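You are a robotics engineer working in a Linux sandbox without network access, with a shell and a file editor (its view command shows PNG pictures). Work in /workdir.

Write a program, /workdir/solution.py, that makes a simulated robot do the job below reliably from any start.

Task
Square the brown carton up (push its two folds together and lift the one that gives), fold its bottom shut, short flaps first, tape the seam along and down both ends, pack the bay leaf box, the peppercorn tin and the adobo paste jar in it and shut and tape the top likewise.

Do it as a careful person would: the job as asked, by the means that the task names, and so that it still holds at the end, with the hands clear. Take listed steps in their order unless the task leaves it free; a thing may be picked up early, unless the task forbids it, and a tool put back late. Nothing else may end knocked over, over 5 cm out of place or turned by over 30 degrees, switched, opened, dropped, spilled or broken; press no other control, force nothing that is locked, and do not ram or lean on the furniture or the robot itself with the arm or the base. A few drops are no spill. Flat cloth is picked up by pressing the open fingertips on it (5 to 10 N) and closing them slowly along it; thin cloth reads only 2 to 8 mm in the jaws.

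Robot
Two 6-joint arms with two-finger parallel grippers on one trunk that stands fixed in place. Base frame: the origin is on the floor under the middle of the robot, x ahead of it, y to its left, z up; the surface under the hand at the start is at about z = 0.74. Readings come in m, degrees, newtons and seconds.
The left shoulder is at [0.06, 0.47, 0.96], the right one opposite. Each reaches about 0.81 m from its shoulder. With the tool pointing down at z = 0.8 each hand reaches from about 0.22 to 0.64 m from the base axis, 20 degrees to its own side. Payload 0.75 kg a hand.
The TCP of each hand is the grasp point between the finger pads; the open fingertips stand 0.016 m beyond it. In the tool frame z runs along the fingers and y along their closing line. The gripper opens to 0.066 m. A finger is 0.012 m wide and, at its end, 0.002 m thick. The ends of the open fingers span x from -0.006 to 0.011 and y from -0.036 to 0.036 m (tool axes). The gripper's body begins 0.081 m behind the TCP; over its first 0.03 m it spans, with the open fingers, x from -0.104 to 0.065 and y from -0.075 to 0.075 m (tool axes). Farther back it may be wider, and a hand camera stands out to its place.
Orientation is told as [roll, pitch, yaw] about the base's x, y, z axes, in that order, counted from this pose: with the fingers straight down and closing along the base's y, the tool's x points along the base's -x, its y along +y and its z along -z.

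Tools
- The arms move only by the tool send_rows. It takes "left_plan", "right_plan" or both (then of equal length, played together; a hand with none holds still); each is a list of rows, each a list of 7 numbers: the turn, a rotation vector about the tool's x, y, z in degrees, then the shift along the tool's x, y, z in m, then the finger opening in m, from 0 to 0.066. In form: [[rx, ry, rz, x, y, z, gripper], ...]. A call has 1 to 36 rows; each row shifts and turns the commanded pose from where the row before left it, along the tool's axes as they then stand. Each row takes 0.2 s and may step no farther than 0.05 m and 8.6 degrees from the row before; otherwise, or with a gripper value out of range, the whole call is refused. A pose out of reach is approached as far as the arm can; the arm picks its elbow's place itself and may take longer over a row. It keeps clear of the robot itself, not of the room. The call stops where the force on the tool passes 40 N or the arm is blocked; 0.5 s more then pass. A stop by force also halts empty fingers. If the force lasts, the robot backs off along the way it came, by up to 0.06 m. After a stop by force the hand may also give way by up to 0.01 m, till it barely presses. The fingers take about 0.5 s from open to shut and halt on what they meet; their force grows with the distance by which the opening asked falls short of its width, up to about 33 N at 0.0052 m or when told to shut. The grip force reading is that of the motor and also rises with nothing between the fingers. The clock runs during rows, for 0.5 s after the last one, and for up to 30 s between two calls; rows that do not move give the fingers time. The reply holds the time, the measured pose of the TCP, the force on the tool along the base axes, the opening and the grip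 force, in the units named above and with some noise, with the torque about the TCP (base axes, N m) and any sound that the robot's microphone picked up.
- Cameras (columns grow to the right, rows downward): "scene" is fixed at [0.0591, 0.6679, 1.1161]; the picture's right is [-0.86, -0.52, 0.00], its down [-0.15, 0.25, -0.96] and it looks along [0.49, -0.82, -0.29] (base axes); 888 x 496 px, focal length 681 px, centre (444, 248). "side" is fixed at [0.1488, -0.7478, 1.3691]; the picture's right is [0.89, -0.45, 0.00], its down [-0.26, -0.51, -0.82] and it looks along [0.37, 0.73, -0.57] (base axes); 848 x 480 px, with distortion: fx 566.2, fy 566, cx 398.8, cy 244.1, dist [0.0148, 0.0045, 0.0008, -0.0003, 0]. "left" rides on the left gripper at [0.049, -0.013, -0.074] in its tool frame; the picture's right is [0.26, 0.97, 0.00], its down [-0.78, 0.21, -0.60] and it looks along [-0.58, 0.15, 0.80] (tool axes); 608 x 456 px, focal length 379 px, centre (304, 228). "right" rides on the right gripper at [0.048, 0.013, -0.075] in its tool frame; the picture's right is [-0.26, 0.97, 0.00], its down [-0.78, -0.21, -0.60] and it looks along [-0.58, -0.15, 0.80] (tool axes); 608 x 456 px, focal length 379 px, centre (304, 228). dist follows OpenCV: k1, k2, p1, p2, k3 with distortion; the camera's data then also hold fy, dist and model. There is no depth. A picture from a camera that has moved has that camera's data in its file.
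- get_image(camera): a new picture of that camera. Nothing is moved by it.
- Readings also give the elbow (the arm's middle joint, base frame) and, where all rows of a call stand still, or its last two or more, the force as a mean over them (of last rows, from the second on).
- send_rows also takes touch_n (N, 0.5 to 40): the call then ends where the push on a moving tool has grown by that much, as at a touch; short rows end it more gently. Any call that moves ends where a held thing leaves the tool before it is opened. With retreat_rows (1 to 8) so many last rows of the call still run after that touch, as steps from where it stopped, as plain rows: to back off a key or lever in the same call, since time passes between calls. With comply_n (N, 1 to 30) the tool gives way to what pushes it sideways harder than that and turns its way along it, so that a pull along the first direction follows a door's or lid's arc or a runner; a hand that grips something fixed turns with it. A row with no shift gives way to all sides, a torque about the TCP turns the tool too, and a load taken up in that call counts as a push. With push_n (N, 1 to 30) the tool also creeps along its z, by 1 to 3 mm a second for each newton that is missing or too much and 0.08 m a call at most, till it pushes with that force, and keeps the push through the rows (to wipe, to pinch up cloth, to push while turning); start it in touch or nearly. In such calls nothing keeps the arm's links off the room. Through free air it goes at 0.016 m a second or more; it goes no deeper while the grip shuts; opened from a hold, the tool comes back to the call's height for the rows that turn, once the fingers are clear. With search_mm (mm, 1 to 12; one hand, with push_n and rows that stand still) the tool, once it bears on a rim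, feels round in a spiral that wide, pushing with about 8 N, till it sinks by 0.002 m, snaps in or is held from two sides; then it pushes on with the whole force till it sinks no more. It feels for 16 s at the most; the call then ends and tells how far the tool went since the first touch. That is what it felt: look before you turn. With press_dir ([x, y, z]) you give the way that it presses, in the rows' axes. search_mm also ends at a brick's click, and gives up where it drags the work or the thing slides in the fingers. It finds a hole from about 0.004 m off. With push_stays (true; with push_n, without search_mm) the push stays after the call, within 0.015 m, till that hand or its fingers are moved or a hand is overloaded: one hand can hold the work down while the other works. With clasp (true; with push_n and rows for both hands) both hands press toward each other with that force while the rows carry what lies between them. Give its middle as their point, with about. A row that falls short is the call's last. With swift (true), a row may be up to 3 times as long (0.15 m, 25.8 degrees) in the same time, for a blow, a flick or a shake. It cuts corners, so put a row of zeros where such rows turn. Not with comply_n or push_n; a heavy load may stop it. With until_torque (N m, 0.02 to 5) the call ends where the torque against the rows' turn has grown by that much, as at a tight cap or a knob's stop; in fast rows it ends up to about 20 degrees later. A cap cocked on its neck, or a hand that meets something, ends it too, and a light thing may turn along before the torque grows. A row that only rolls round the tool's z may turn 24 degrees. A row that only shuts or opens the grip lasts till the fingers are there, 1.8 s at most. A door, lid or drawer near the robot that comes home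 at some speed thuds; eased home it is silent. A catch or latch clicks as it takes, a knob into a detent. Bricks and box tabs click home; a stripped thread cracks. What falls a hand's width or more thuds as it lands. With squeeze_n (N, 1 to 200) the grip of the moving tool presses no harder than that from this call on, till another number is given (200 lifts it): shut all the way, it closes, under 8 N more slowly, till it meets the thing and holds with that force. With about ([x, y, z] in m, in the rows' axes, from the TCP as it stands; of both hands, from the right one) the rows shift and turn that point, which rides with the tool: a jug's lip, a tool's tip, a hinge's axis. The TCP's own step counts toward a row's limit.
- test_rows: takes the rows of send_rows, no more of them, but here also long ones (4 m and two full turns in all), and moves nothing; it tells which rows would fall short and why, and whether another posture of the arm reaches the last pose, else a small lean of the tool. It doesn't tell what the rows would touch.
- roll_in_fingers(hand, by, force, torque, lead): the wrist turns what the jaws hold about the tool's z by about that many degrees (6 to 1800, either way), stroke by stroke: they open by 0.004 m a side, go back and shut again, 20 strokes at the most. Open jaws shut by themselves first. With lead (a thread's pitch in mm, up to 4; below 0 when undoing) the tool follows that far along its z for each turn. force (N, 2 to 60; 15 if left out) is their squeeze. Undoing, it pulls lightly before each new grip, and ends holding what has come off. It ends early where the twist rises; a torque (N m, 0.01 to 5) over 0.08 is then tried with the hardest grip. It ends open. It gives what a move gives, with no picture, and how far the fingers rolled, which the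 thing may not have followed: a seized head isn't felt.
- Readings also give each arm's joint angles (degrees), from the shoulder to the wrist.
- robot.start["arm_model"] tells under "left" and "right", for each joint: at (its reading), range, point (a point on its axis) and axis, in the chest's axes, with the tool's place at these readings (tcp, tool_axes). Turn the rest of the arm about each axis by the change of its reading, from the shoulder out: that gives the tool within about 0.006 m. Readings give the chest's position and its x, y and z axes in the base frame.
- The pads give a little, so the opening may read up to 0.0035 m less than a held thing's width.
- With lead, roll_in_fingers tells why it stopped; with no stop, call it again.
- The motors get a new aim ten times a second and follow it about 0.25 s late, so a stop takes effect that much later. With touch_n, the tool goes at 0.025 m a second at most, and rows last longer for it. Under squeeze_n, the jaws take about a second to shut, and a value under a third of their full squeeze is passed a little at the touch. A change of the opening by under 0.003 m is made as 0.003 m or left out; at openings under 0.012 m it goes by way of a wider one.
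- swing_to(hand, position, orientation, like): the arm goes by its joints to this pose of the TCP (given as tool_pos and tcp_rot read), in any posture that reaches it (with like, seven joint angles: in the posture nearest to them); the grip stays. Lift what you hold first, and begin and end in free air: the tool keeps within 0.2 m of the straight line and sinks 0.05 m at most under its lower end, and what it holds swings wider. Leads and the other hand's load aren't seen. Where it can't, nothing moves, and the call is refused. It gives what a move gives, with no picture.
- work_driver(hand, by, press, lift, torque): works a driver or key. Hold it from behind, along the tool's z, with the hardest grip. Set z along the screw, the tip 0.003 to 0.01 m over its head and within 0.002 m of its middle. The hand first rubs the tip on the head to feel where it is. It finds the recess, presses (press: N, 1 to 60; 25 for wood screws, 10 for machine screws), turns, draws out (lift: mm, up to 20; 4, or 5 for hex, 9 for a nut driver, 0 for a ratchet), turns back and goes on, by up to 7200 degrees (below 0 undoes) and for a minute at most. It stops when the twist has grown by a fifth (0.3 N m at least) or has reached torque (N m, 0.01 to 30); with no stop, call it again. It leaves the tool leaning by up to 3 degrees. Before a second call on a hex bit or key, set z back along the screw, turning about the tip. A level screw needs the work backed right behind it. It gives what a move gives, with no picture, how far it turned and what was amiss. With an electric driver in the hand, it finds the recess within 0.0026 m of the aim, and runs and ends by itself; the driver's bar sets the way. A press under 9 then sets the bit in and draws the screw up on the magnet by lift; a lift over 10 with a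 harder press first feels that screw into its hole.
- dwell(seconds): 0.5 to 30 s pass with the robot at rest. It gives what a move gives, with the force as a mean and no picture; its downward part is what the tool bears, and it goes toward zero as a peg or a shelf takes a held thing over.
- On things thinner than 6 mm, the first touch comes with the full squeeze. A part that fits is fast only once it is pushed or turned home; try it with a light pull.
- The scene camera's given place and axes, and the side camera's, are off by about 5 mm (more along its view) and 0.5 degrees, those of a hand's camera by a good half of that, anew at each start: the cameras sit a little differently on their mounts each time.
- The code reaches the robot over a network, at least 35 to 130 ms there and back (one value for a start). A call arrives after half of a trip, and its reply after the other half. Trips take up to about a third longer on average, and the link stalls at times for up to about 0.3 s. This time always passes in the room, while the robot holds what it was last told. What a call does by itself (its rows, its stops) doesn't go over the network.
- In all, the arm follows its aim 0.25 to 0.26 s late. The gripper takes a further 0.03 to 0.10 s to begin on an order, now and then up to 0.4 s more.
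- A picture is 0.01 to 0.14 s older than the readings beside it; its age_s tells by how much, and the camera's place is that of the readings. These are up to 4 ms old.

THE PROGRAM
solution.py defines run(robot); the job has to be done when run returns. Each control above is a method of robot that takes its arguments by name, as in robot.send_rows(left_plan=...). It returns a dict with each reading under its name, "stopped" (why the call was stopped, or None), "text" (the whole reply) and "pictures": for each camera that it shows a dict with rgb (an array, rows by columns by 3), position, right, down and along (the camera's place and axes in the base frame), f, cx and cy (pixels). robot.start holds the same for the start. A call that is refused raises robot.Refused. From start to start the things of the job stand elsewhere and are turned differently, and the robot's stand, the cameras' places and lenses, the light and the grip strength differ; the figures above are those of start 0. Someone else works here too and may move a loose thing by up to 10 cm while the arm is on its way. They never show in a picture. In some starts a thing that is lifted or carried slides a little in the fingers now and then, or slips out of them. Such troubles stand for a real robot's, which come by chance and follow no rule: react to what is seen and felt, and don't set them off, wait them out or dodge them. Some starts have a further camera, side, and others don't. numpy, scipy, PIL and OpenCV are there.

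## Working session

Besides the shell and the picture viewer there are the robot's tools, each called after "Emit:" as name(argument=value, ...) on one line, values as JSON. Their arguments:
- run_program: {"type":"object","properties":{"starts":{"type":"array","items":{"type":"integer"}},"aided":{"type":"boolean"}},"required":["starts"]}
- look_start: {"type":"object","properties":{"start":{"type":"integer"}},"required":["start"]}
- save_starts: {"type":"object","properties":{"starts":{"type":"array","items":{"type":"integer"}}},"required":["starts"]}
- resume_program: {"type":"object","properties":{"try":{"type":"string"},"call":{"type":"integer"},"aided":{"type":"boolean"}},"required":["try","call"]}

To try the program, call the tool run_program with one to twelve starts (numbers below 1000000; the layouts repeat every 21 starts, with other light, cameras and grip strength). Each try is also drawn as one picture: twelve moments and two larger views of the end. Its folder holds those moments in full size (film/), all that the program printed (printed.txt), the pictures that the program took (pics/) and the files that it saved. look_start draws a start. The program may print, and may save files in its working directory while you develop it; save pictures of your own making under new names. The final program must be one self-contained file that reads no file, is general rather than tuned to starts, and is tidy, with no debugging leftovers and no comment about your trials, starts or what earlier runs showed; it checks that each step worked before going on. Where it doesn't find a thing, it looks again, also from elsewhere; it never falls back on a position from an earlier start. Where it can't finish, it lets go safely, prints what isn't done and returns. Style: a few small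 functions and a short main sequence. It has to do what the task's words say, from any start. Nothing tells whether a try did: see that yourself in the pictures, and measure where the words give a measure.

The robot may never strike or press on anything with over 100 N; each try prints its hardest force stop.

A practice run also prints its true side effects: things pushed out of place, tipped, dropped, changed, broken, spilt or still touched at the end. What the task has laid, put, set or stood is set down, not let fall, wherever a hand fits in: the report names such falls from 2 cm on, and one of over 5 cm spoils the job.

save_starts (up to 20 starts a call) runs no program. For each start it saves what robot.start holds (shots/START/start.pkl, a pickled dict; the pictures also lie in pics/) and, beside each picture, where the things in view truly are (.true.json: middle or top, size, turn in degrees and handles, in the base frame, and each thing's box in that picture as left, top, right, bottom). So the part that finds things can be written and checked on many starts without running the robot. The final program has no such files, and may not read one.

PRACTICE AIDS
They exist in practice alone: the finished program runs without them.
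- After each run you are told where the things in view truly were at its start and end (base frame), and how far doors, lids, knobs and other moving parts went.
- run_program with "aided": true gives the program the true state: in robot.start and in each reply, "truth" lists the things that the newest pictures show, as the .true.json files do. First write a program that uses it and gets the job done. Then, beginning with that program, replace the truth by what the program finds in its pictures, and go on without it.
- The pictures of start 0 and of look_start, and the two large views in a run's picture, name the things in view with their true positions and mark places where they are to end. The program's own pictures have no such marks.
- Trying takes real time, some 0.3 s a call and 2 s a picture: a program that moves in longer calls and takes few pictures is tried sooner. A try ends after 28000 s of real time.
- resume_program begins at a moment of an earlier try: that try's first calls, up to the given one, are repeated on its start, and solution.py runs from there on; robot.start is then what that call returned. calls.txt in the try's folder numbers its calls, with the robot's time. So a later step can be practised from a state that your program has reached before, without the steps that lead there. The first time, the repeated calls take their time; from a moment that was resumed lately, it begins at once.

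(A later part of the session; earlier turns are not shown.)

Emit:
run_program(starts=[399,400,401,402,403,404,405,406,407,408,409,410], aided=true)

```text
start 399: the program ran to its end; ended at 259 s after 176 calls; force stops 0; side effects: parcel bay was dropped, not set down; parcel paste was dropped, not set down; bay leaf box was let fall 7 cm into its place; adobo paste jar was let fall 10 cm into its place; picture: runs/073_start399/film.png
truly, at the start (base frame, m): brown carton middle [0.483, -0.139, 0.742], turned -95.0 degrees; bay leaf box middle [0.592, 0.153, 0.762], turned -111.0 degrees; brown carton inside top [0.438, -0.135, 0.818], turned -95.0 degrees; peppercorn tin middle [0.519, 0.186, 0.764], turned -115.0 degrees; adobo paste jar middle [0.446, 0.219, 0.764], turned -115.0 degrees; brown carton left bottom flap middle [0.401, -0.097, 0.748], turned to 0.0 degrees (shut 90.0, open 0.0); brown carton front bottom flap middle [0.394, -0.132, 0.742], turned to 0.0 degrees (shut 90.0, open 0.0); brown carton left wall middle [0.486, -0.104, 0.748], turned to 2.0 degrees (shut 90.0, open 0.0); brown carton back bottom flap middle [0.381, -0.281, 0.751], turned to 0.0 degrees (shut 90.0, open 0.0); brown carton back wall middle [0.47, -0.288, 0.751], turned to 178.0 degrees (shut 90.0, open 0.0); brown carton left top flap middle [0.571, -0.111, 0.748], turned to 0.0 degrees (shut 90.0, open 0.0); brown carton front top flap middle [0.571, -0.147, 0.742], turned to 0.0 degrees (shut 90.0, open 0.0); brown carton back top flap middle [0.558, -0.296, 0.751], turned to 0.0 degrees (shut 90.0, open 0.0); pink tray middle [0.519, 0.186, 0.747], turned -115.0 degrees
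truly, at the end (base frame, m): brown carton middle [0.483, -0.139, 0.742], turned -95.0 degrees; bay leaf box middle [0.339, -0.002, 0.758], turned 88.0 degrees; brown carton inside top [0.438, -0.135, 0.818], turned -95.0 degrees; peppercorn tin middle [0.513, 0.189, 0.764], turned -112.0 degrees; adobo paste jar middle [0.415, 0.035, 0.761], turned -87.0 degrees; pink tray middle [0.519, 0.186, 0.747], turned -115.0 degrees; brown carton left bottom flap middle [0.401, -0.097, 0.748], turned to 0.0 degrees (shut 90.0, open 0.0); brown carton left wall middle [0.486, -0.104, 0.748], turned to 2.0 degrees (shut 90.0, open 0.0); brown carton front bottom flap middle [0.394, -0.132, 0.742], turned to 0.0 degrees (shut 90.0, open 0.0); brown carton left top flap middle [0.571, -0.111, 0.748], turned to 0.0 degrees (shut 90.0, open 0.0); red tape gun middle [0.515, -0.537, 0.769], turned 25.0 degrees; brown carton front top flap middle [0.571, -0.147, 0.742], turned to 0.0 degrees (shut 90.0, open 0.0); brown carton right bottom flap middle [0.382, -0.316, 0.744], turned to -0.0 degrees (shut 90.0, open 0.0); brown carton right wall middle [0.467, -0.324, 0.744], turned to 2.0 degrees (shut 90.0, open 0.0); brown carton back bottom flap middle [0.381, -0.281, 0.751], turned to 0.0 degrees (shut 90.0, open 0.0)
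truly, parts that move: brown carton left bottom flap turns from 90 (shut) to 0 (open) degrees: 0 at the start, 0 to 0 on the way, 0 at the end; brown carton front bottom flap turns from 90 (shut) to 0 (open) degrees: 0 at the start, 0 to 0 on the way, 0 at the end; brown carton left wall turns from 90 (shut) to 0 (open) degrees: 2 at the start, 2 to 2 on the way, 2 at the end; brown carton back bottom flap turns from 90 (shut) to 0 (open) degrees: 0 at the start, 0 to 0 on the way, 0 at the end; brown carton back wall turns from 90 (shut) to 0 (open) degrees: 178 at the start, 178 to 178 on the way, 178 at the end; brown carton left top flap turns from 90 (shut) to 0 (open) degrees: 0 at the start, 0 to 0 on the way, 0 at the end; brown carton front top flap turns from 90 (shut) to 0 (open) degrees: 0 at the start, 0 to 0 on the way, 0 at the end; brown carton back top flap turns from 90 (shut) to 0 (open) degrees: 0 at the start, 0 to 0 on the way, 0 at the end

start 400: the program ran to its end; ended at 212 s after 126 calls; force stops 0; side effects: parcel bay is still touched; picture: runs/073_start400/film.png
truly, at the start (base frame, m): brown carton middle [0.482, -0.206, 0.742], turned -95.0 degrees; bay leaf box middle [0.541, 0.04, 0.762], turned -163.0 degrees; brown carton inside top [0.438, -0.202, 0.818], turned -95.0 degrees; peppercorn tin middle [0.523, 0.118, 0.764], turned -167.0 degrees; adobo paste jar middle [0.506, 0.196, 0.764], turned -167.0 degrees; pink tray middle [0.523, 0.118, 0.747], turned -167.0 degrees; brown carton front bottom flap middle [0.394, -0.198, 0.742], turned to 0.0 degrees (shut 90.0, open 0.0); brown carton left bottom flap middle [0.401, -0.164, 0.748], turned to 0.0 degrees (shut 90.0, open 0.0); brown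 carton back bottom flap middle [0.38, -0.348, 0.751], turned to 0.0 degrees (shut 90.0, open 0.0); brown carton left wall middle [0.485, -0.171, 0.748], turned to 2.0 degrees (shut 90.0, open 0.0); brown carton right bottom flap middle [0.381, -0.383, 0.744], turned to -0.0 degrees (shut 90.0, open 0.0); brown carton back wall middle [0.469, -0.356, 0.751], turned to 178.0 degrees (shut 90.0, open 0.0); brown carton right wall middle [0.466, -0.391, 0.744], turned to 2.0 degrees (shut 90.0, open 0.0); brown carton left top flap middle [0.57, -0.179, 0.748], turned to 0.0 degrees (shut 90.0, open 0.0); brown carton front top flap middle [0.571, -0.214, 0.742], turned to 0.0 degrees (shut 90.0, open 0.0); brown carton back top flap middle [0.557, -0.364, 0.751], turned to 0.0 degrees (shut 90.0, open 0.0)
truly, at the end (base frame, m): brown carton middle [0.482, -0.206, 0.742], turned -95.0 degrees; bay leaf box middle [0.337, 0.05, 0.89], turned -127.0 degrees; brown carton inside top [0.438, -0.202, 0.818], turned -95.0 degrees; peppercorn tin middle [0.523, 0.118, 0.764], turned -167.0 degrees; adobo paste jar middle [0.506, 0.196, 0.764], turned -167.0 degrees; brown carton left bottom flap middle [0.401, -0.164, 0.748], turned to 0.0 degrees (shut 90.0, open 0.0); pink tray middle [0.523, 0.118, 0.747], turned -167.0 degrees; brown carton front bottom flap middle [0.394, -0.198, 0.742], turned to 0.0 degrees (shut 90.0, open 0.0); brown carton left wall middle [0.485, -0.171, 0.748], turned to 2.0 degrees (shut 90.0, open 0.0); brown carton left top flap middle [0.57, -0.179, 0.748], turned to 0.0 degrees (shut 90.0, open 0.0); red tape gun middle [0.481, -0.643, 0.769], turned 0.0 degrees; brown carton front top flap middle [0.571, -0.214, 0.742], turned to 0.0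 degrees (shut 90.0, open 0.0); brown carton right bottom flap middle [0.381, -0.383, 0.744], turned to -0.0 degrees (shut 90.0, open 0.0); brown carton back bottom flap middle [0.38, -0.348, 0.751], turned to 0.0 degrees (shut 90.0, open 0.0); brown carton right wall middle [0.466, -0.391, 0.744], turned to 2.0 degrees (shut 90.0, open 0.0); brown carton back wall middle [0.469, -0.356, 0.751], turned to 178.0 degrees (shut 90.0, open 0.0)
truly, parts that move: brown carton front bottom flap turns from 90 (shut) to 0 (open) degrees: 0 at the start, 0 to 0 on the way, 0 at the end; brown carton left bottom flap turns from 90 (shut) to 0 (open) degrees: 0 at the start, 0 to 0 on the way, 0 at the end; brown carton back bottom flap turns from 90 (shut) to 0 (open) degrees: 0 at the start, 0 to 0 on the way, 0 at the end; brown carton left wall turns from 90 (shut) to 0 (open) degrees: 2 at the start, 2 to 2 on the way, 2 at the end; brown carton right bottom flap turns from 90 (shut) to 0 (open) degrees: -0 at the start, -0 to -0 on the way, -0 at the end; brown carton back wall turns from 90 (shut) to 0 (open) degrees: 178 at the start, 178 to 178 on the way, 178 at the end; brown carton right wall turns from 90 (shut) to 0 (open) degrees: 2 at the start, 2 to 2 on the way, 2 at the end; brown carton left top flap turns from 90 (shut) to 0 (open) degrees: 0 at the start, 0 to 0 on the way, 0 at the end

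start 401: the program ran to its end; ended at 253 s after 177 calls; force stops 0; side effects: parcel paste is still touched; picture: runs/073_start401/film.png
truly, at the start (base frame, m): brown carton middle [0.492, -0.137, 0.742], turned -90.0 degrees; bay leaf box middle [0.56, 0.325, 0.762], turned -39.0 degrees; brown carton inside top [0.447, -0.137, 0.818], turned -90.0 degrees; peppercorn tin middle [0.505, 0.267, 0.764], turned -43.0 degrees; adobo paste jar middle [0.45, 0.209, 0.764], turned -43.0 degrees; pink tray middle [0.505, 0.267, 0.747], turned -43.0 degrees; brown carton left bottom flap middle [0.407, -0.102, 0.748], turned to 0.0 degrees (shut 90.0, open 0.0); brown carton front bottom flap middle [0.403, -0.137, 0.742], turned to 0.0 degrees (shut 90.0, open 0.0); brown carton left wall middle [0.492, -0.102, 0.748], turned to 2.0 degrees (shut 90.0, open 0.0); brown carton back bottom flap middle [0.403, -0.287, 0.751], turned to 0.0 degrees (shut 90.0, open 0.0); brown carton right bottom flap middle [0.407, -0.322, 0.744], turned to -0.0 degrees (shut 90.0, open 0.0); brown carton left top flap middle [0.577, -0.102, 0.748], turned to 0.0 degrees (shut 90.0, open 0.0); brown carton back wall middle [0.492, -0.287, 0.751], turned to 178.0 degrees (shut 90.0, open 0.0); brown carton front top flap middle [0.581, -0.137, 0.742], turned to 0.0 degrees (shut 90.0, open 0.0); brown carton right wall middle [0.491, -0.322, 0.744], turned to 2.0 degrees (shut 90.0, open 0.0); brown carton back top flap middle [0.58, -0.287, 0.751], turned to 0.0 degrees (shut 90.0, open 0.0)
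truly, at the end (base frame, m): bay leaf box middle [0.331, 0.065, 0.758], turned 56.0 degrees; brown carton inside top [0.447, -0.137, 0.818], turned -90.0 degrees; peppercorn tin middle [0.505, 0.267, 0.764], turned -43.0 degrees; adobo paste jar middle [0.402, 0.022, 0.881], turned -95.0 degrees; brown carton left bottom flap middle [0.407, -0.102, 0.748], turned to 0.0 degrees (shut 90.0, open 0.0); brown carton left wall middle [0.492, -0.102, 0.748], turned to 2.0 degrees (shut 90.0, open 0.0); brown carton front bottom flap middle [0.403, -0.137, 0.742], turned to 0.0 degrees (shut 90.0, open 0.0); brown carton left top flap middle [0.577, -0.102, 0.748], turned to 0.0 degrees (shut 90.0, open 0.0); brown carton front top flap middle [0.581, -0.137, 0.742], turned to 0.0 degrees (shut 90.0, open 0.0); pink tray middle [0.505, 0.267, 0.747], turned -43.0 degrees; brown carton back bottom flap middle [0.403, -0.287, 0.751], turned to 0.0 degrees (shut 90.0, open 0.0); brown carton back wall middle [0.492, -0.287, 0.751], turned to 178.0 degrees (shut 90.0, open 0.0); brown carton right bottom flap middle [0.407, -0.322, 0.744], turned to -0.0 degrees (shut 90.0, open 0.0); brown carton back top flap middle [0.58, -0.287, 0.751], turned to 0.0 degrees (shut 90.0, open 0.0); brown carton right wall middle [0.491, -0.322, 0.744], turned to 2.0 degrees (shut 90.0, open 0.0); red tape gun middle [0.507, -0.499, 0.769], turned -1.0 degrees
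truly, parts that move: brown carton left bottom flap turns from 90 (shut) to 0 (open) degrees: 0 at the start, 0 to 0 on the way, 0 at the end; brown carton front bottom flap turns from 90 (shut) to 0 (open) degrees: 0 at the start, 0 to 0 on the way, 0 at the end; brown carton left wall turns from 90 (shut) to 0 (open) degrees: 2 at the start, 2 to 2 on the way, 2 at the end; brown carton back bottom flap turns from 90 (shut) to 0 (open) degrees: 0 at the start, 0 to 0 on the way, 0 at the end; brown carton right bottom flap turns from 90 (shut) to 0 (open) degrees: -0 at the start, -0 to -0 on the way, -0 at the end; brown carton left top flap turns from 90 (shut) to 0 (open) degrees: 0 at the start, 0 to 0 on the way, 0 at the end; brown carton back wall turns from 90 (shut) to 0 (open) degrees: 178 at the start, 178 to 178 on the way, 178 at the end; brown carton front top flap turns from 90 (shut) to 0 (open) degrees: 0 at the start, 0 to 0 on the way, 0 at the end

start 402: the program ran to its end; ended at 249 s after 155 calls; force stops 0; side effects: parcel bay was dropped, not set down; bay leaf box was let fall 6 cm into its place; peppercorn tin was let fall 4 cm into its place; picture: runs/073_start402/film.png
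truly, at the start (base frame, m): brown carton middle [0.424, -0.28, 0.742], turned -86.0 degrees; bay leaf box middle [0.567, 0.053, 0.762], turned -121.0 degrees; brown carton inside top [0.38, -0.282, 0.818], turned -86.0 degrees; peppercorn tin middle [0.501, 0.098, 0.764], turned -125.0 degrees; adobo paste jar middle [0.435, 0.144, 0.764], turned -125.0 degrees; brown carton back wall middle [0.433, -0.429, 0.751], turned to 178.0 degrees (shut 90.0, open 0.0); brown carton back bottom flap middle [0.345, -0.435, 0.751], turned to 0.0 degrees (shut 90.0, open 0.0); brown carton right wall middle [0.436, -0.465, 0.744], turned to 2.0 degrees (shut 90.0, open 0.0); brown carton back top flap middle [0.522, -0.424, 0.751], turned to 0.0 degrees (shut 90.0, open 0.0); brown carton right bottom flap middle [0.351, -0.47, 0.744], turned to -0.0 degrees (shut 90.0, open 0.0); brown carton front bottom flap middle [0.336, -0.285, 0.742], turned to 0.0 degrees (shut 90.0, open 0.0); brown carton right top flap middle [0.52, -0.459, 0.744], turned to -0.0 degrees (shut 90.0, open 0.0); brown carton left wall middle [0.422, -0.245, 0.748], turned to 2.0 degrees (shut 90.0, open 0.0); brown carton left bottom flap middle [0.337, -0.25, 0.748], turned to 0.0 degrees (shut 90.0, open 0.0); brown carton front top flap middle [0.513, -0.274, 0.742], turned to 0.0 degrees (shut 90.0, open 0.0); brown carton left top flap middle [0.507, -0.239, 0.748], turned to 0.0 degrees (shut 90.0, open 0.0)
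truly, at the end (base frame, m): brown carton middle [0.425, -0.278, 0.746], turned -87.0 degrees; bay leaf box middle [0.304, -0.017, 0.758], turned -117.0 degrees; brown carton inside top [0.38, -0.284, 0.822], turned -87.0 degrees; peppercorn tin middle [0.513, 0.112, 0.764], turned -120.0 degrees; adobo paste jar middle [0.435, 0.144, 0.764], turned -125.0 degrees; pink tray middle [0.501, 0.098, 0.747], turned -125.0 degrees; red tape gun middle [0.34, -0.457, 0.777], turned 69.0 degrees; brown carton right bottom flap middle [0.35, -0.468, 0.742], turned to -0.0 degrees (shut 90.0, open 0.0); brown carton back bottom flap middle [0.344, -0.433, 0.749], turned to 0.4 degrees (shut 90.0, open 0.0); brown carton right wall middle [0.435, -0.463, 0.742], turned to 2.0 degrees (shut 90.0, open 0.0); brown carton back wall middle [0.433, -0.428, 0.749], turned to 178.0 degrees (shut 90.0, open 0.0); brown carton right top flap middle [0.52, -0.458, 0.742], turned to 0.4 degrees (shut 90.0, open 0.0); brown carton back top flap middle [0.522, -0.423, 0.75], turned to -0.0 degrees (shut 90.0, open 0.0)
truly, parts that move: brown carton back wall turns from 90 (shut) to 0 (open) degrees: 178 at the start, 178 to 178 on the way, 178 at the end; brown carton back bottom flap turns from 90 (shut) to 0 (open) degrees: 0 at the start, 0 to 0.4 on the way, 0.4 at the end; brown carton right wall turns from 90 (shut) to 0 (open) degrees: 2 at the start, 2 to 2 on the way, 2 at the end; brown carton back top flap turns from 90 (shut) to 0 (open) degrees: 0 at the start, 0 to 0 on the way, -0 at the end; brown carton right bottom flap turns from 90 (shut) to 0 (open) degrees: -0 at the start, -0 to -0 on the way, -0 at the end; brown carton front bottom flap turns from 90 (shut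) to 0 (open) degrees: 0 at the start, 0 to 0.2 on the way, 0.2 at the end; brown carton right top flap turns from 90 (shut) to 0 (open) degrees: -0 at the start, -0 to 0.4 on the way, 0.4 at the end; brown carton left wall turns from 90 (shut) to 0 (open) degrees: 2 at the start, 2 to 2 on the way, 2 at the end

start 403: the program ran to its end; ended at 322 s after 196 calls; force stops 0; side effects: parcel bay on the floor; parcel paste was dropped, not set down; adobo paste jar was let fall 10 cm into its place; picture: runs/073_start403/film.png
truly, at the start (base frame, m): brown carton middle [0.532, -0.163, 0.742], turned -94.0 degrees; bay leaf box middle [0.541, 0.068, 0.762], turned -149.0 degrees; brown carton inside top [0.487, -0.16, 0.818], turned -94.0 degrees; peppercorn tin middle [0.505, 0.14, 0.764], turned -153.0 degrees; adobo paste jar middle [0.468, 0.211, 0.764], turned -153.0 degrees; brown carton left bottom flap middle [0.449, -0.123, 0.748], turned to 0.0 degrees (shut 90.0, open 0.0); brown carton front bottom flap middle [0.443, -0.157, 0.742], turned to 0.0 degrees (shut 90.0, open 0.0); brown carton left wall middle [0.534, -0.128, 0.748], turned to 2.0 degrees (shut 90.0, open 0.0); brown carton back bottom flap middle [0.433, -0.307, 0.751], turned to 0.0 degrees (shut 90.0, open 0.0); brown carton right bottom flap middle [0.435, -0.342, 0.744], turned to -0.0 degrees (shut 90.0, open 0.0); brown carton back wall middle [0.522, -0.313, 0.751], turned to 178.0 degrees (shut 90.0, open 0.0); brown carton left top flap middle [0.619, -0.134, 0.748], turned to 0.0 degrees (shut 90.0, open 0.0); pink tray middle [0.505, 0.14, 0.747], turned -153.0 degrees; brown carton front top flap middle [0.62, -0.169, 0.742], turned to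 0.0 degrees (shut 90.0, open 0.0); brown carton right wall middle [0.52, -0.348, 0.744], turned to 2.0 degrees (shut 90.0, open 0.0); brown carton back top flap middle [0.611, -0.319, 0.751], turned to 0.0 degrees (shut 90.0, open 0.0)
truly, at the end (base frame, m): brown carton middle [0.532, -0.163, 0.742], turned -94.0 degrees; bay leaf box middle [0.234, -0.213, 0.025], turned -135.0 degrees; brown carton inside top [0.487, -0.16, 0.818], turned -94.0 degrees; peppercorn tin middle [0.505, 0.14, 0.764], turned -153.0 degrees; adobo paste jar middle [0.403, 0.022, 0.761], turned -175.0 degrees; pink tray middle [0.505, 0.14, 0.747], turned -153.0 degrees; brown carton left bottom flap middle [0.449, -0.123, 0.748], turned to 0.0 degrees (shut 90.0, open 0.0); brown carton front bottom flap middle [0.443, -0.157, 0.742], turned to 0.0 degrees (shut 90.0, open 0.0); brown carton left wall middle [0.534, -0.128, 0.748], turned to 2.0 degrees (shut 90.0, open 0.0); red tape gun middle [0.527, -0.55, 0.769], turned 0.0 degrees; brown carton left top flap middle [0.619, -0.134, 0.748], turned to 0.0 degrees (shut 90.0, open 0.0); brown carton right bottom flap middle [0.435, -0.342, 0.744], turned to -0.0 degrees (shut 90.0, open 0.0); brown carton back bottom flap middle [0.433, -0.307, 0.751], turned to 0.0 degrees (shut 90.0, open 0.0); brown carton front top flap middle [0.62, -0.169, 0.742], turned to 0.0 degrees (shut 90.0, open 0.0)
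truly, parts that move: brown carton left bottom flap turns from 90 (shut) to 0 (open) degrees: 0 at the start, 0 to 0 on the way, 0 at the end; brown carton front bottom flap turns from 90 (shut) to 0 (open) degrees: 0 at the start, 0 to 0 on the way, 0 at the end; brown carton left wall turns from 90 (shut) to 0 (open) degrees: 2 at the start, 2 to 2 on the way, 2 at the end; brown carton back bottom flap turns from 90 (shut) to 0 (open) degrees: 0 at the start, 0 to 0 on the way, 0 at the end; brown carton right bottom flap turns from 90 (shut) to 0 (open) degrees: -0 at the start, -0 to -0 on the way, -0 at the end; brown carton back wall turns from 90 (shut) to 0 (open) degrees: 178 at the start, 178 to 178 on the way, 178 at the end; brown carton left top flap turns from 90 (shut) to 0 (open) degrees: 0 at the start, 0 to 0 on the way, 0 at the end; brown carton front top flap turns from 90 (shut) to 0 (open) degrees: 0 at the start, 0 to 0 on the way, 0 at the end

start 404: the program ran to its end; ended at 287 s after 189 calls; force stops 0; side effects: none; picture: runs/073_start404/film.png
truly, at the start (base frame, m): brown carton middle [0.338, -0.145, 0.742], turned -60.0 degrees; bay leaf box middle [0.334, 0.192, 0.762], turned 59.0 degrees; brown carton inside top [0.3, -0.167, 0.818], turned -60.0 degrees; peppercorn tin middle [0.399, 0.146, 0.764], turned 55.0 degrees; adobo paste jar middle [0.465, 0.1, 0.764], turned 55.0 degrees; brown carton back wall middle [0.412, -0.276, 0.751], turned to 178.0 degrees (shut 90.0, open 0.0); brown carton back top flap middle [0.49, -0.232, 0.751], turned to 0.0 degrees (shut 90.0, open 0.0); brown carton right wall middle [0.43, -0.306, 0.744], turned to 2.0 degrees (shut 90.0, open 0.0); brown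 carton back bottom flap middle [0.335, -0.319, 0.751], turned to 0.0 degrees (shut 90.0, open 0.0); brown carton right top flap middle [0.504, -0.264, 0.744], turned to -0.0 degrees (shut 90.0, open 0.0); brown carton right bottom flap middle [0.356, -0.348, 0.744], turned to -0.0 degrees (shut 90.0, open 0.0); brown carton left wall middle [0.321, -0.115, 0.748], turned to 2.0 degrees (shut 90.0, open 0.0); brown carton front top flap middle [0.416, -0.101, 0.742], turned to 0.0 degrees (shut 90.0, open 0.0); brown carton front bottom flap middle [0.261, -0.189, 0.742], turned to 0.0 degrees (shut 90.0, open 0.0); brown carton left top flap middle [0.395, -0.073, 0.748], turned to 0.0 degrees (shut 90.0, open 0.0); brown carton left bottom flap middle [0.247, -0.157, 0.748], turned to 0.0 degrees (shut 90.0, open 0.0)
truly, at the end (base frame, m): brown carton middle [0.338, -0.145, 0.742], turned -60.0 degrees; bay leaf box middle [0.295, 0.035, 0.758], turned 56.0 degrees; brown carton inside top [0.3, -0.167, 0.818], turned -60.0 degrees; peppercorn tin middle [0.354, 0.176, 0.77], turned -70.0 degrees; adobo paste jar middle [0.464, 0.1, 0.764], turned 55.0 degrees; pink tray middle [0.399, 0.146, 0.747], turned 55.0 degrees; brown carton left top flap middle [0.395, -0.073, 0.748], turned to 0.0 degrees (shut 90.0, open 0.0); brown carton front top flap middle [0.416, -0.101, 0.742], turned to 0.0 degrees (shut 90.0, open 0.0); brown carton left wall middle [0.321, -0.115, 0.748], turned to 2.0 degrees (shut 90.0, open 0.0); red tape gun middle [0.488, -0.631, 0.769], turned -21.0 degrees; brown carton left bottom flap middle [0.247, -0.157, 0.748], turned to 0.0 degrees (shut 90.0, open 0.0); brown carton right bottom flap middle [0.356, -0.348, 0.744], turned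 to -0.0 degrees (shut 90.0, open 0.0); brown carton back bottom flap middle [0.335, -0.319, 0.751], turned to 0.0 degrees (shut 90.0, open 0.0); brown carton front bottom flap middle [0.261, -0.189, 0.742], turned to 0.0 degrees (shut 90.0, open 0.0); brown carton back top flap middle [0.49, -0.232, 0.751], turned to 0.0 degrees (shut 90.0, open 0.0)
truly, parts that move: brown carton back wall turns from 90 (shut) to 0 (open) degrees: 178 at the start, 178 to 178 on the way, 178 at the end; brown carton back top flap turns from 90 (shut) to 0 (open) degrees: 0 at the start, 0 to 0 on the way, 0 at the end; brown carton right wall turns from 90 (shut) to 0 (open) degrees: 2 at the start, 2 to 2 on the way, 2 at the end; brown carton back bottom flap turns from 90 (shut) to 0 (open) degrees: 0 at the start, 0 to 0 on the way, 0 at the end; brown carton right top flap turns from 90 (shut) to 0 (open) degrees: -0 at the start, -0 to -0 on the way, -0 at the end; brown carton right bottom flap turns from 90 (shut) to 0 (open) degrees: -0 at the start, -0 to -0 on the way, -0 at the end; brown carton left wall turns from 90 (shut) to 0 (open) degrees: 2 at the start, 2 to 2 on the way, 2 at the end; brown carton front top flap turns from 90 (shut) to 0 (open) degrees: 0 at the start, 0 to 0 on the way, 0 at the end

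start 405: the program ran to its end; ended at 236 s after 165 calls; force stops 0; side effects: parcel bay was dropped, not set down; parcel paste was dropped, not set down; bay leaf box was let fall 7 cm into its place; adobo paste jar was let fall 10 cm into its place; picture: runs/073_start405/film.png
truly, at the start (base frame, m): brown carton middle [0.397, -0.098, 0.742], turned -81.0 degrees; bay leaf box middle [0.381, 0.252, 0.762], turned 76.0 degrees; brown carton inside top [0.353, -0.105, 0.818], turned -81.0 degrees; peppercorn tin middle [0.457, 0.227, 0.764], turned 72.0 degrees; adobo paste jar middle [0.533, 0.201, 0.764], turned 72.0 degrees; brown carton left bottom flap middle [0.308, -0.077, 0.748], turned to 0.0 degrees (shut 90.0, open 0.0); brown carton front bottom flap middle [0.31, -0.112, 0.742], turned to 0.0 degrees (shut 90.0, open 0.0); brown carton left wall middle [0.392, -0.063, 0.748], turned to 2.0 degrees (shut 90.0, open 0.0); brown carton back bottom flap middle [0.334, -0.26, 0.751], turned to 0.0 degrees (shut 90.0, open 0.0); brown carton left top flap middle [0.476, -0.049, 0.748], turned to 0.0 degrees (shut 90.0, open 0.0); brown carton back wall middle [0.422, -0.245, 0.751], turned to 178.0 degrees (shut 90.0, open 0.0); pink tray middle [0.457, 0.227, 0.747], turned 72.0 degrees; brown carton front top flap middle [0.485, -0.083, 0.742], turned to 0.0 degrees (shut 90.0, open 0.0); brown carton right bottom flap middle [0.344, -0.294, 0.744], turned to -0.0 degrees (shut 90.0, open 0.0); brown carton right wall middle [0.427, -0.28, 0.744], turned to 2.0 degrees (shut 90.0, open 0.0); brown carton back top flap middle [0.509, -0.231, 0.751], turned to 0.0 degrees (shut 90.0, open 0.0)
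truly, at the end (base frame, m): brown carton middle [0.397, -0.098, 0.742], turned -81.0 degrees; bay leaf box middle [0.244, 0.037, 0.758], turned 22.0 degrees; brown carton inside top [0.353, -0.105, 0.818], turned -81.0 degrees; peppercorn tin middle [0.457, 0.227, 0.764], turned 72.0 degrees; adobo paste jar middle [0.336, 0.056, 0.761], turned 97.0 degrees; pink tray middle [0.457, 0.227, 0.747], turned 72.0 degrees; brown carton left wall middle [0.392, -0.063, 0.748], turned to 2.0 degrees (shut 90.0, open 0.0); brown carton left top flap middle [0.476, -0.049, 0.748], turned to 0.0 degrees (shut 90.0, open 0.0); brown carton left bottom flap middle [0.308, -0.077, 0.748], turned to 0.0 degrees (shut 90.0, open 0.0); brown carton front top flap middle [0.485, -0.083, 0.742], turned to 0.0 degrees (shut 90.0, open 0.0); brown carton front bottom flap middle [0.31, -0.112, 0.742], turned to 0.0 degrees (shut 90.0, open 0.0); red tape gun middle [0.428, -0.502, 0.769], turned 0.0 degrees; brown carton back wall middle [0.422, -0.245, 0.751], turned to 178.0 degrees (shut 90.0, open 0.0); brown carton back top flap middle [0.509, -0.231, 0.751], turned to 0.0 degrees (shut 90.0, open 0.0); brown carton back bottom flap middle [0.334, -0.26, 0.751], turned to 0.0 degrees (shut 90.0, open 0.0); brown carton right bottom flap middle [0.344, -0.294, 0.744], turned to -0.0 degrees (shut 90.0, open 0.0)
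truly, parts that move: brown carton left bottom flap turns from 90 (shut) to 0 (open) degrees: 0 at the start, 0 to 0 on the way, 0 at the end; brown carton front bottom flap turns from 90 (shut) to 0 (open) degrees: 0 at the start, 0 to 0 on the way, 0 at the end; brown carton left wall turns from 90 (shut) to 0 (open) degrees: 2 at the start, 2 to 2 on the way, 2 at the end; brown carton back bottom flap turns from 90 (shut) to 0 (open) degrees: 0 at the start, 0 to 0 on the way, 0 at the end; brown carton left top flap turns from 90 (shut) to 0 (open) degrees: 0 at the start, 0 to 0 on the way, 0 at the end; brown carton back wall turns from 90 (shut) to 0 (open) degrees: 178 at the start, 178 to 178 on the way, 178 at the end; brown carton front top flap turns from 90 (shut) to 0 (open) degrees: 0 at the start, 0 to 0 on the way, 0 at the end; brown carton right bottom flap turns from 90 (shut) to 0 (open) degrees: -0 at the start, -0 to -0 on the way, -0 at the end

start 406: the program ran to its end; ended at 193 s after 123 calls; force stops 0; side effects: parcel bay is still touched; picture: runs/073_start406/film.png
truly, at the start (base frame, m): brown carton middle [0.499, -0.201, 0.742], turned -119.0 degrees; bay leaf box middle [0.582, 0.125, 0.762], turned -79.0 degrees; brown carton inside top [0.46, -0.179, 0.818], turned -119.0 degrees; peppercorn tin middle [0.502, 0.115, 0.764], turned -83.0 degrees; adobo paste jar middle [0.423, 0.104, 0.764], turned -83.0 degrees; pink tray middle [0.502, 0.115, 0.747], turned -83.0 degrees; brown carton back bottom flap middle [0.348, -0.288, 0.751], turned to 0.0 degrees (shut 90.0, open 0.0); brown carton left bottom flap middle [0.442, -0.128, 0.748], turned to 0.0 degrees (shut 90.0, open 0.0); brown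 carton front bottom flap middle [0.422, -0.157, 0.742], turned to 0.0 degrees (shut 90.0, open 0.0); brown carton right bottom flap middle [0.334, -0.32, 0.744], turned to -0.0 degrees (shut 90.0, open 0.0); brown carton back wall middle [0.425, -0.331, 0.751], turned to 178.0 degrees (shut 90.0, open 0.0); brown carton right wall middle [0.408, -0.362, 0.744], turned to 2.0 degrees (shut 90.0, open 0.0); brown carton left wall middle [0.516, -0.17, 0.748], turned to 2.0 degrees (shut 90.0, open 0.0); brown carton back top flap middle [0.503, -0.375, 0.751], turned to 0.0 degrees (shut 90.0, open 0.0); brown carton right top flap middle [0.482, -0.404, 0.744], turned to -0.0 degrees (shut 90.0, open 0.0); brown carton front top flap middle [0.576, -0.244, 0.742], turned to 0.0 degrees (shut 90.0, open 0.0)
truly, at the end (base frame, m): brown carton middle [0.499, -0.199, 0.745], turned -119.0 degrees; bay leaf box middle [0.316, 0.051, 0.913], turned -144.0 degrees; brown carton inside top [0.459, -0.179, 0.822], turned -119.0 degrees; peppercorn tin middle [0.502, 0.115, 0.764], turned -83.0 degrees; adobo paste jar middle [0.423, 0.104, 0.764], turned -83.0 degrees; pink tray middle [0.502, 0.115, 0.747], turned -83.0 degrees; brown carton left bottom flap middle [0.442, -0.127, 0.753], turned to 0.3 degrees (shut 90.0, open 0.0); brown carton front bottom flap middle [0.421, -0.155, 0.745], turned to 0.0 degrees (shut 90.0, open 0.0); red tape gun middle [0.343, -0.506, 0.767], turned 60.0 degrees; brown carton left wall middle [0.516, -0.169, 0.753], turned to 2.0 degrees (shut 90.0, open 0.0); brown carton back bottom flap middle [0.348, -0.286, 0.749], turned to 0.3 degrees (shut 90.0, open 0.0); brown carton right wall middle [0.408, -0.36, 0.742], turned to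 2.0 degrees (shut 90.0, open 0.0); brown carton right top flap middle [0.482, -0.402, 0.742], turned to 0.1 degrees (shut 90.0, open 0.0); brown carton right bottom flap middle [0.334, -0.318, 0.742], turned to 0.1 degrees (shut 90.0, open 0.0); brown carton left top flap middle [0.59, -0.21, 0.753], turned to -0.6 degrees (shut 90.0, open 0.0); brown carton back wall middle [0.425, -0.33, 0.75], turned to 178.0 degrees (shut 90.0, open 0.0)
truly, parts that move: brown carton back bottom flap turns from 90 (shut) to 0 (open) degrees: 0 at the start, 0 to 0.3 on the way, 0.3 at the end; brown carton left bottom flap turns from 90 (shut) to 0 (open) degrees: 0 at the start, 0 to 0.3 on the way, 0.3 at the end; brown carton front bottom flap turns from 90 (shut) to 0 (open) degrees: 0 at the start, 0 to 0 on the way, 0 at the end; brown carton right bottom flap turns from 90 (shut) to 0 (open) degrees: -0 at the start, -0 to 0.1 on the way, 0.1 at the end; brown carton back wall turns from 90 (shut) to 0 (open) degrees: 178 at the start, 178 to 178 on the way, 178 at the end; brown carton right wall turns from 90 (shut) to 0 (open) degrees: 2 at the start, 2 to 2 on the way, 2 at the end; brown carton left wall turns from 90 (shut) to 0 (open) degrees: 2 at the start, 2 to 2 on the way, 2 at the end; brown carton back top flap turns from 90 (shut) to 0 (open) degrees: 0 at the start, -0.4 to 0 on the way, -0.4 at the end

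start 407: the program ran to its end; ended at 282 s after 192 calls; force stops 0; side effects: parcel paste was dropped, not set down; adobo paste jar was let fall 8 cm into its place; picture: runs/073_start407/film.png
truly, at the start (base frame, m): brown carton middle [0.445, -0.145, 0.742], turned -90.0 degrees; bay leaf box middle [0.37, 0.211, 0.762], turned 16.0 degrees; brown carton inside top [0.4, -0.145, 0.818], turned -90.0 degrees; peppercorn tin middle [0.387, 0.133, 0.764], turned 12.0 degrees; adobo paste jar middle [0.403, 0.055, 0.764], turned 12.0 degrees; brown carton front bottom flap middle [0.356, -0.145, 0.742], turned to 0.0 degrees (shut 90.0, open 0.0); brown carton back bottom flap middle [0.356, -0.295, 0.751], turned to 0.0 degrees (shut 90.0, open 0.0); brown carton left bottom flap middle [0.36, -0.11, 0.748], turned to 0.0 degrees (shut 90.0, open 0.0); brown carton back wall middle [0.445, -0.295, 0.751], turned to 178.0 degrees (shut 90.0, open 0.0); pink tray middle [0.387, 0.133, 0.747], turned 12.0 degrees; brown carton left wall middle [0.445, -0.11, 0.748], turned to 2.0 degrees (shut 90.0, open 0.0); brown carton right bottom flap middle [0.36, -0.33, 0.744], turned to -0.0 degrees (shut 90.0, open 0.0); brown carton right wall middle [0.445, -0.33, 0.744], turned to 2.0 degrees (shut 90.0, open 0.0); brown carton front top flap middle [0.534, -0.145, 0.742], turned to 0.0 degrees (shut 90.0, open 0.0); brown carton left top flap middle [0.53, -0.11, 0.748], turned to 0.0 degrees (shut 90.0, open 0.0); brown carton back top flap middle [0.534, -0.295, 0.751], turned to 0.0 degrees (shut 90.0, open 0.0)
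truly, at the end (base frame, m): brown carton middle [0.445, -0.145, 0.742], turned -90.0 degrees; bay leaf box middle [0.529, 0.133, 0.758], turned -86.0 degrees; brown carton inside top [0.4, -0.145, 0.818], turned -90.0 degrees; peppercorn tin middle [0.387, 0.133, 0.764], turned 12.0 degrees; adobo paste jar middle [0.363, 0.079, 0.77], turned -6.0 degrees; pink tray middle [0.387, 0.133, 0.747], turned 12.0 degrees; brown carton left bottom flap middle [0.36, -0.11, 0.748], turned to 0.0 degrees (shut 90.0, open 0.0); brown carton left wall middle [0.445, -0.11, 0.748], turned to 2.0 degrees (shut 90.0, open 0.0); brown carton left top flap middle [0.53, -0.11, 0.748], turned to 0.0 degrees (shut 90.0, open 0.0); brown carton front bottom flap middle [0.356, -0.145, 0.742], turned to 0.0 degrees (shut 90.0, open 0.0); red tape gun middle [0.457, -0.546, 0.769], turned 0.0 degrees; brown carton front top flap middle [0.534, -0.145, 0.742], turned to 0.0 degrees (shut 90.0, open 0.0); brown carton right bottom flap middle [0.36, -0.33, 0.744], turned to -0.0 degrees (shut 90.0, open 0.0); brown carton right wall middle [0.445, -0.33, 0.744], turned to 2.0 degrees (shut 90.0, open 0.0); brown carton back bottom flap middle [0.356, -0.295, 0.751], turned to 0.0 degrees (shut 90.0, open 0.0)
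truly, parts that move: brown carton front bottom flap turns from 90 (shut) to 0 (open) degrees: 0 at the start, 0 to 0 on the way, 0 at the end; brown carton back bottom flap turns from 90 (shut) to 0 (open) degrees: 0 at the start, 0 to 0 on the way, 0 at the end; brown carton left bottom flap turns from 90 (shut) to 0 (open) degrees: 0 at the start, 0 to 0 on the way, 0 at the end; brown carton back wall turns from 90 (shut) to 0 (open) degrees: 178 at the start, 178 to 178 on the way, 178 at the end; brown carton left wall turns from 90 (shut) to 0 (open) degrees: 2 at the start, 2 to 2 on the way, 2 at the end; brown carton right bottom flap turns from 90 (shut) to 0 (open) degrees: -0 at the start, -0 to -0 on the way, -0 at the end; brown carton right wall turns from 90 (shut) to 0 (open) degrees: 2 at the start, 2 to 2 on the way, 2 at the end; brown carton front top flap turns from 90 (shut) to 0 (open) degrees: 0 at the start, 0 to 0 on the way, 0 at the end

start 408: the program ran to its end; ended at 260 s after 170 calls; force stops 0; side effects: parcel bay was dropped, not set down; parcel corns was dropped, not set down; bay leaf box was let fall 9 cm into its place; peppercorn tin was let fall 11 cm into its place; picture: runs/073_start408/film.png
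truly, at the start (base frame, m): brown carton middle [0.45, -0.248, 0.742], turned -82.0 degrees; bay leaf box middle [0.448, 0.02, 0.762], turned 112.0 degrees; brown carton inside top [0.406, -0.254, 0.818], turned -82.0 degrees; peppercorn tin middle [0.524, 0.044, 0.764], turned 108.0 degrees; adobo paste jar middle [0.6, 0.068, 0.764], turned 108.0 degrees; brown carton back wall middle [0.47, -0.396, 0.751], turned to 178.0 degrees (shut 90.0, open 0.0); brown carton back bottom flap middle [0.382, -0.408, 0.751], turned to 0.0 degrees (shut 90.0, open 0.0); brown carton right wall middle [0.474, -0.431, 0.744], turned to 2.0 degrees (shut 90.0, open 0.0); brown carton right bottom flap middle [0.39, -0.442, 0.744], turned to -0.0 degrees (shut 90.0, open 0.0); brown carton back top flap middle [0.558, -0.385, 0.751], turned to 0.0 degrees (shut 90.0, open 0.0); brown carton right top flap middle [0.559, -0.42, 0.744], turned to -0.0 degrees (shut 90.0, open 0.0); brown carton front bottom flap middle [0.362, -0.259, 0.742], turned to 0.0 degrees (shut 90.0, open 0.0); pink tray middle [0.524, 0.044, 0.747], turned 108.0 degrees; brown carton left wall middle [0.446, -0.213, 0.748], turned to 2.0 degrees (shut 90.0, open 0.0); brown carton left bottom flap middle [0.361, -0.224, 0.748], turned to 0.0 degrees (shut 90.0, open 0.0); brown carton front top flap middle [0.538, -0.236, 0.742], turned to 0.0 degrees (shut 90.0, open 0.0)
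truly, at the end (base frame, m): brown carton middle [0.45, -0.248, 0.742], turned -82.0 degrees; bay leaf box middle [0.331, 0.025, 0.758], turned -100.0 degrees; brown carton inside top [0.406, -0.254, 0.818], turned -82.0 degrees; peppercorn tin middle [0.423, 0.03, 0.764], turned 78.0 degrees; adobo paste jar middle [0.6, 0.068, 0.764], turned 108.0 degrees; pink tray middle [0.524, 0.044, 0.747], turned 108.0 degrees; red tape gun middle [0.453, -0.592, 0.769], turned 5.0 degrees; brown carton right bottom flap middle [0.39, -0.442, 0.744], turned to -0.0 degrees (shut 90.0, open 0.0); brown carton back bottom flap middle [0.382, -0.408, 0.751], turned to 0.0 degrees (shut 90.0, open 0.0); brown carton left top flap middle [0.53, -0.202, 0.748], turned to 0.0 degrees (shut 90.0, open 0.0); brown carton left wall middle [0.446, -0.213, 0.748], turned to 2.0 degrees (shut 90.0, open 0.0); brown carton right wall middle [0.474, -0.431, 0.744], turned to 2.0 degrees (shut 90.0, open 0.0); brown carton back wall middle [0.47, -0.396, 0.751], turned to 178.0 degrees (shut 90.0, open 0.0); brown carton left bottom flap middle [0.361, -0.224, 0.748], turned to 0.0 degrees (shut 90.0, open 0.0); brown carton front top flap middle [0.538, -0.236, 0.742], turned to 0.0 degrees (shut 90.0, open 0.0); brown carton right top flap middle [0.559, -0.42, 0.744], turned to -0.0 degrees (shut 90.0, open 0.0)
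truly, parts that move: brown carton back wall turns from 90 (shut) to 0 (open) degrees: 178 at the start, 178 to 178 on the way, 178 at the end; brown carton back bottom flap turns from 90 (shut) to 0 (open) degrees: 0 at the start, 0 to 0 on the way, 0 at the end; brown carton right wall turns from 90 (shut) to 0 (open) degrees: 2 at the start, 2 to 2 on the way, 2 at the end; brown carton right bottom flap turns from 90 (shut) to 0 (open) degrees: -0 at the start, -0 to -0 on the way, -0 at the end; brown carton back top flap turns from 90 (shut) to 0 (open) degrees: 0 at the start, 0 to 0 on the way, 0 at the end; brown carton right top flap turns from 90 (shut) to 0 (open) degrees: -0 at the start, -0 to -0 on the way, -0 at the end; brown carton front bottom flap turns from 90 (shut) to 0 (open) degrees: 0 at the start, 0 to 0 on the way, 0 at the end; brown carton left wall turns from 90 (shut) to 0 (open) degrees: 2 at the start, 2 to 2 on the way, 2 at the end

start 409: the program ran to its end; ended at 211 s after 129 calls; force stops 0; side effects: parcel bay is still touched; picture: runs/073_start409/film.png
truly, at the start (base frame, m): brown carton middle [0.423, -0.038, 0.742], turned -91.0 degrees; bay leaf box middle [0.579, 0.196, 0.762], turned -166.0 degrees; brown carton inside top [0.379, -0.037, 0.818], turned -91.0 degrees; peppercorn tin middle [0.565, 0.275, 0.764], turned -170.0 degrees; adobo paste jar middle [0.55, 0.353, 0.764], turned -170.0 degrees; brown carton front bottom flap middle [0.335, -0.036, 0.742], turned to 0.0 degrees (shut 90.0, open 0.0); brown carton left bottom flap middle [0.339, -0.001, 0.748], turned to 0.0 degrees (shut 90.0, open 0.0); brown carton back bottom flap middle [0.332, -0.186, 0.751], turned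 to 0.0 degrees (shut 90.0, open 0.0); brown carton left wall middle [0.424, -0.003, 0.748], turned to 2.0 degrees (shut 90.0, open 0.0); pink tray middle [0.565, 0.275, 0.747], turned -170.0 degrees; brown carton right bottom flap middle [0.335, -0.221, 0.744], turned to -0.0 degrees (shut 90.0, open 0.0); brown carton back wall middle [0.421, -0.188, 0.751], turned to 178.0 degrees (shut 90.0, open 0.0); brown carton right wall middle [0.42, -0.223, 0.744], turned to 2.0 degrees (shut 90.0, open 0.0); brown carton left top flap middle [0.509, -0.004, 0.748], turned to 0.0 degrees (shut 90.0, open 0.0); brown carton front top flap middle [0.512, -0.039, 0.742], turned to 0.0 degrees (shut 90.0, open 0.0); brown carton back top flap middle [0.51, -0.189, 0.751], turned to 0.0 degrees (shut 90.0, open 0.0)
truly, at the end (base frame, m): brown carton middle [0.423, -0.038, 0.742], turned -91.0 degrees; bay leaf box middle [0.452, 0.118, 0.895], turned -149.0 degrees; brown carton inside top [0.379, -0.037, 0.818], turned -91.0 degrees; peppercorn tin middle [0.565, 0.275, 0.764], turned -170.0 degrees; adobo paste jar middle [0.55, 0.353, 0.764], turned -170.0 degrees; brown carton left wall middle [0.424, -0.003, 0.748], turned to 2.0 degrees (shut 90.0, open 0.0); brown carton left bottom flap middle [0.339, -0.001, 0.748], turned to 0.0 degrees (shut 90.0, open 0.0); brown carton left top flap middle [0.509, -0.004, 0.748], turned to 0.0 degrees (shut 90.0, open 0.0); brown carton front bottom flap middle [0.335, -0.036, 0.742], turned to 0.0 degrees (shut 90.0, open 0.0); brown carton front top flap middle [0.512, -0.039, 0.742], turned to 0.0 degrees (shut 90.0, open 0.0); pink tray middle [0.565, 0.275, 0.747], turned -170.0 degrees; brown carton back wall middle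 [0.421, -0.188, 0.751], turned to 178.0 degrees (shut 90.0, open 0.0); brown carton back bottom flap middle [0.332, -0.186, 0.751], turned to 0.0 degrees (shut 90.0, open 0.0); brown carton back top flap middle [0.51, -0.189, 0.751], turned to 0.0 degrees (shut 90.0, open 0.0); brown carton right wall middle [0.42, -0.223, 0.744], turned to 2.0 degrees (shut 90.0, open 0.0); red tape gun middle [0.461, -0.464, 0.769], turned -10.0 degrees
truly, parts that move: brown carton front bottom flap turns from 90 (shut) to 0 (open) degrees: 0 at the start, 0 to 0 on the way, 0 at the end; brown carton left bottom flap turns from 90 (shut) to 0 (open) degrees: 0 at the start, 0 to 0 on the way, 0 at the end; brown carton back bottom flap turns from 90 (shut) to 0 (open) degrees: 0 at the start, 0 to 0 on the way, 0 at the end; brown carton left wall turns from 90 (shut) to 0 (open) degrees: 2 at the start, 2 to 2 on the way, 2 at the end; brown carton right bottom flap turns from 90 (shut) to 0 (open) degrees: -0 at the start, -0 to -0 on the way, -0 at the end; brown carton back wall turns from 90 (shut) to 0 (open) degrees: 178 at the start, 178 to 178 on the way, 178 at the end; brown carton right wall turns from 90 (shut) to 0 (open) degrees: 2 at the start, 2 to 2 on the way, 2 at the end; brown carton left top flap turns from 90 (shut) to 0 (open) degrees: 0 at the start, 0 to 0 on the way, 0 at the end

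start 410: the program ran to its end; ended at 340 s after 205 calls; force stops 0; side effects: parcel corns was dropped, not set down; peppercorn tin was let fall 8 cm into its place; picture: runs/073_start410/film.png
truly, at the start (base frame, m): brown carton middle [0.478, -0.206, 0.742], turned -101.0 degrees; bay leaf box middle [0.469, 0.128, 0.762], turned 79.0 degrees; brown carton inside top [0.434, -0.197, 0.818], turned -101.0 degrees; peppercorn tin middle [0.546, 0.107, 0.764], turned 75.0 degrees; adobo paste jar middle [0.623, 0.086, 0.764], turned 75.0 degrees; brown carton front bottom flap middle [0.391, -0.188, 0.742], turned to 0.0 degrees (shut 90.0, open 0.0); brown carton left wall middle [0.485, -0.171, 0.748], turned to 2.0 degrees (shut 90.0, open 0.0); brown carton left bottom flap middle [0.402, -0.155, 0.748], turned to 0.0 degrees (shut 90.0, open 0.0); brown carton back wall middle [0.448, -0.353, 0.751], turned to 178.0 degrees (shut 90.0, open 0.0); brown carton back bottom flap middle [0.361, -0.335, 0.751], turned to 0.0 degrees (shut 90.0, open 0.0); brown carton front top flap middle [0.565, -0.223, 0.742], turned to 0.0 degrees (shut 90.0, open 0.0); brown carton left top flap middle [0.568, -0.188, 0.748], turned to 0.0 degrees (shut 90.0, open 0.0); brown carton right wall middle [0.441, -0.387, 0.744], turned to 2.0 degrees (shut 90.0, open 0.0); brown carton right bottom flap middle [0.358, -0.37, 0.744], turned to -0.0 degrees (shut 90.0, open 0.0); brown carton back top flap middle [0.535, -0.37, 0.751], turned to 0.0 degrees (shut 90.0, open 0.0); brown carton right top flap middle [0.525, -0.404, 0.744], turned to -0.0 degrees (shut 90.0, open 0.0)
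truly, at the end (base frame, m): brown carton middle [0.478, -0.205, 0.746], turned -102.0 degrees; bay leaf box middle [0.348, 0.072, 0.758], turned -126.0 degrees; brown carton inside top [0.434, -0.199, 0.822], turned -102.0 degrees; peppercorn tin middle [0.426, -0.029, 0.761], turned 60.0 degrees; adobo paste jar middle [0.623, 0.086, 0.764], turned 75.0 degrees; pink tray middle [0.546, 0.107, 0.747], turned 75.0 degrees; brown carton left bottom flap middle [0.402, -0.154, 0.753], turned to 0.4 degrees (shut 90.0, open 0.0); brown carton left wall middle [0.485, -0.171, 0.753], turned to 2.0 degrees (shut 90.0, open 0.0); brown carton front bottom flap middle [0.391, -0.188, 0.746], turned to -0.1 degrees (shut 90.0, open 0.0); red tape gun middle [0.367, -0.51, 0.768], turned 73.0 degrees; brown carton left top flap middle [0.568, -0.188, 0.753], turned to 0.4 degrees (shut 90.0, open 0.0); brown carton front top flap middle [0.565, -0.223, 0.746], turned to -0.1 degrees (shut 90.0, open 0.0); brown carton right bottom flap middle [0.358, -0.37, 0.742], turned to 0.1 degrees (shut 90.0, open 0.0); brown carton back bottom flap middle [0.361, -0.335, 0.749], turned to 0.2 degrees (shut 90.0, open 0.0); brown carton back wall middle [0.448, -0.353, 0.749], turned to 178.0 degrees (shut 90.0, open 0.0); brown carton right top flap middle [0.524, -0.404, 0.742], turned to 0.2 degrees (shut 90.0, open 0.0)
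truly, parts that move: brown carton front bottom flap turns from 90 (shut) to 0 (open) degrees: 0 at the start, -0.1 to 0 on the way, -0.1 at the end; brown carton left wall turns from 90 (shut) to 0 (open) degrees: 2 at the start, 2 to 2 on the way, 2 at the end; brown carton left bottom flap turns from 90 (shut) to 0 (open) degrees: 0 at the start, 0 to 0.4 on the way, 0.4 at the end; brown carton back wall turns from 90 (shut) to 0 (open) degrees: 178 at the start, 178 to 178 on the way, 178 at the end; brown carton back bottom flap turns from 90 (shut) to 0 (open) degrees: 0 at the start, 0 to 0.2 on the way, 0.2 at the end; brown carton front top flap turns from 90 (shut) to 0 (open) degrees: 0 at the start, -0.1 to 0 on the way, -0.1 at the end; brown carton left top flap turns from 90 (shut) to 0 (open) degrees: 0 at the start, 0 to 0.4 on the way, 0.4 at the end; brown carton right wall turns from 90 (shut) to 0 (open) degrees: 2 at the start, 2 to 2 on the way, 2 at the end
```

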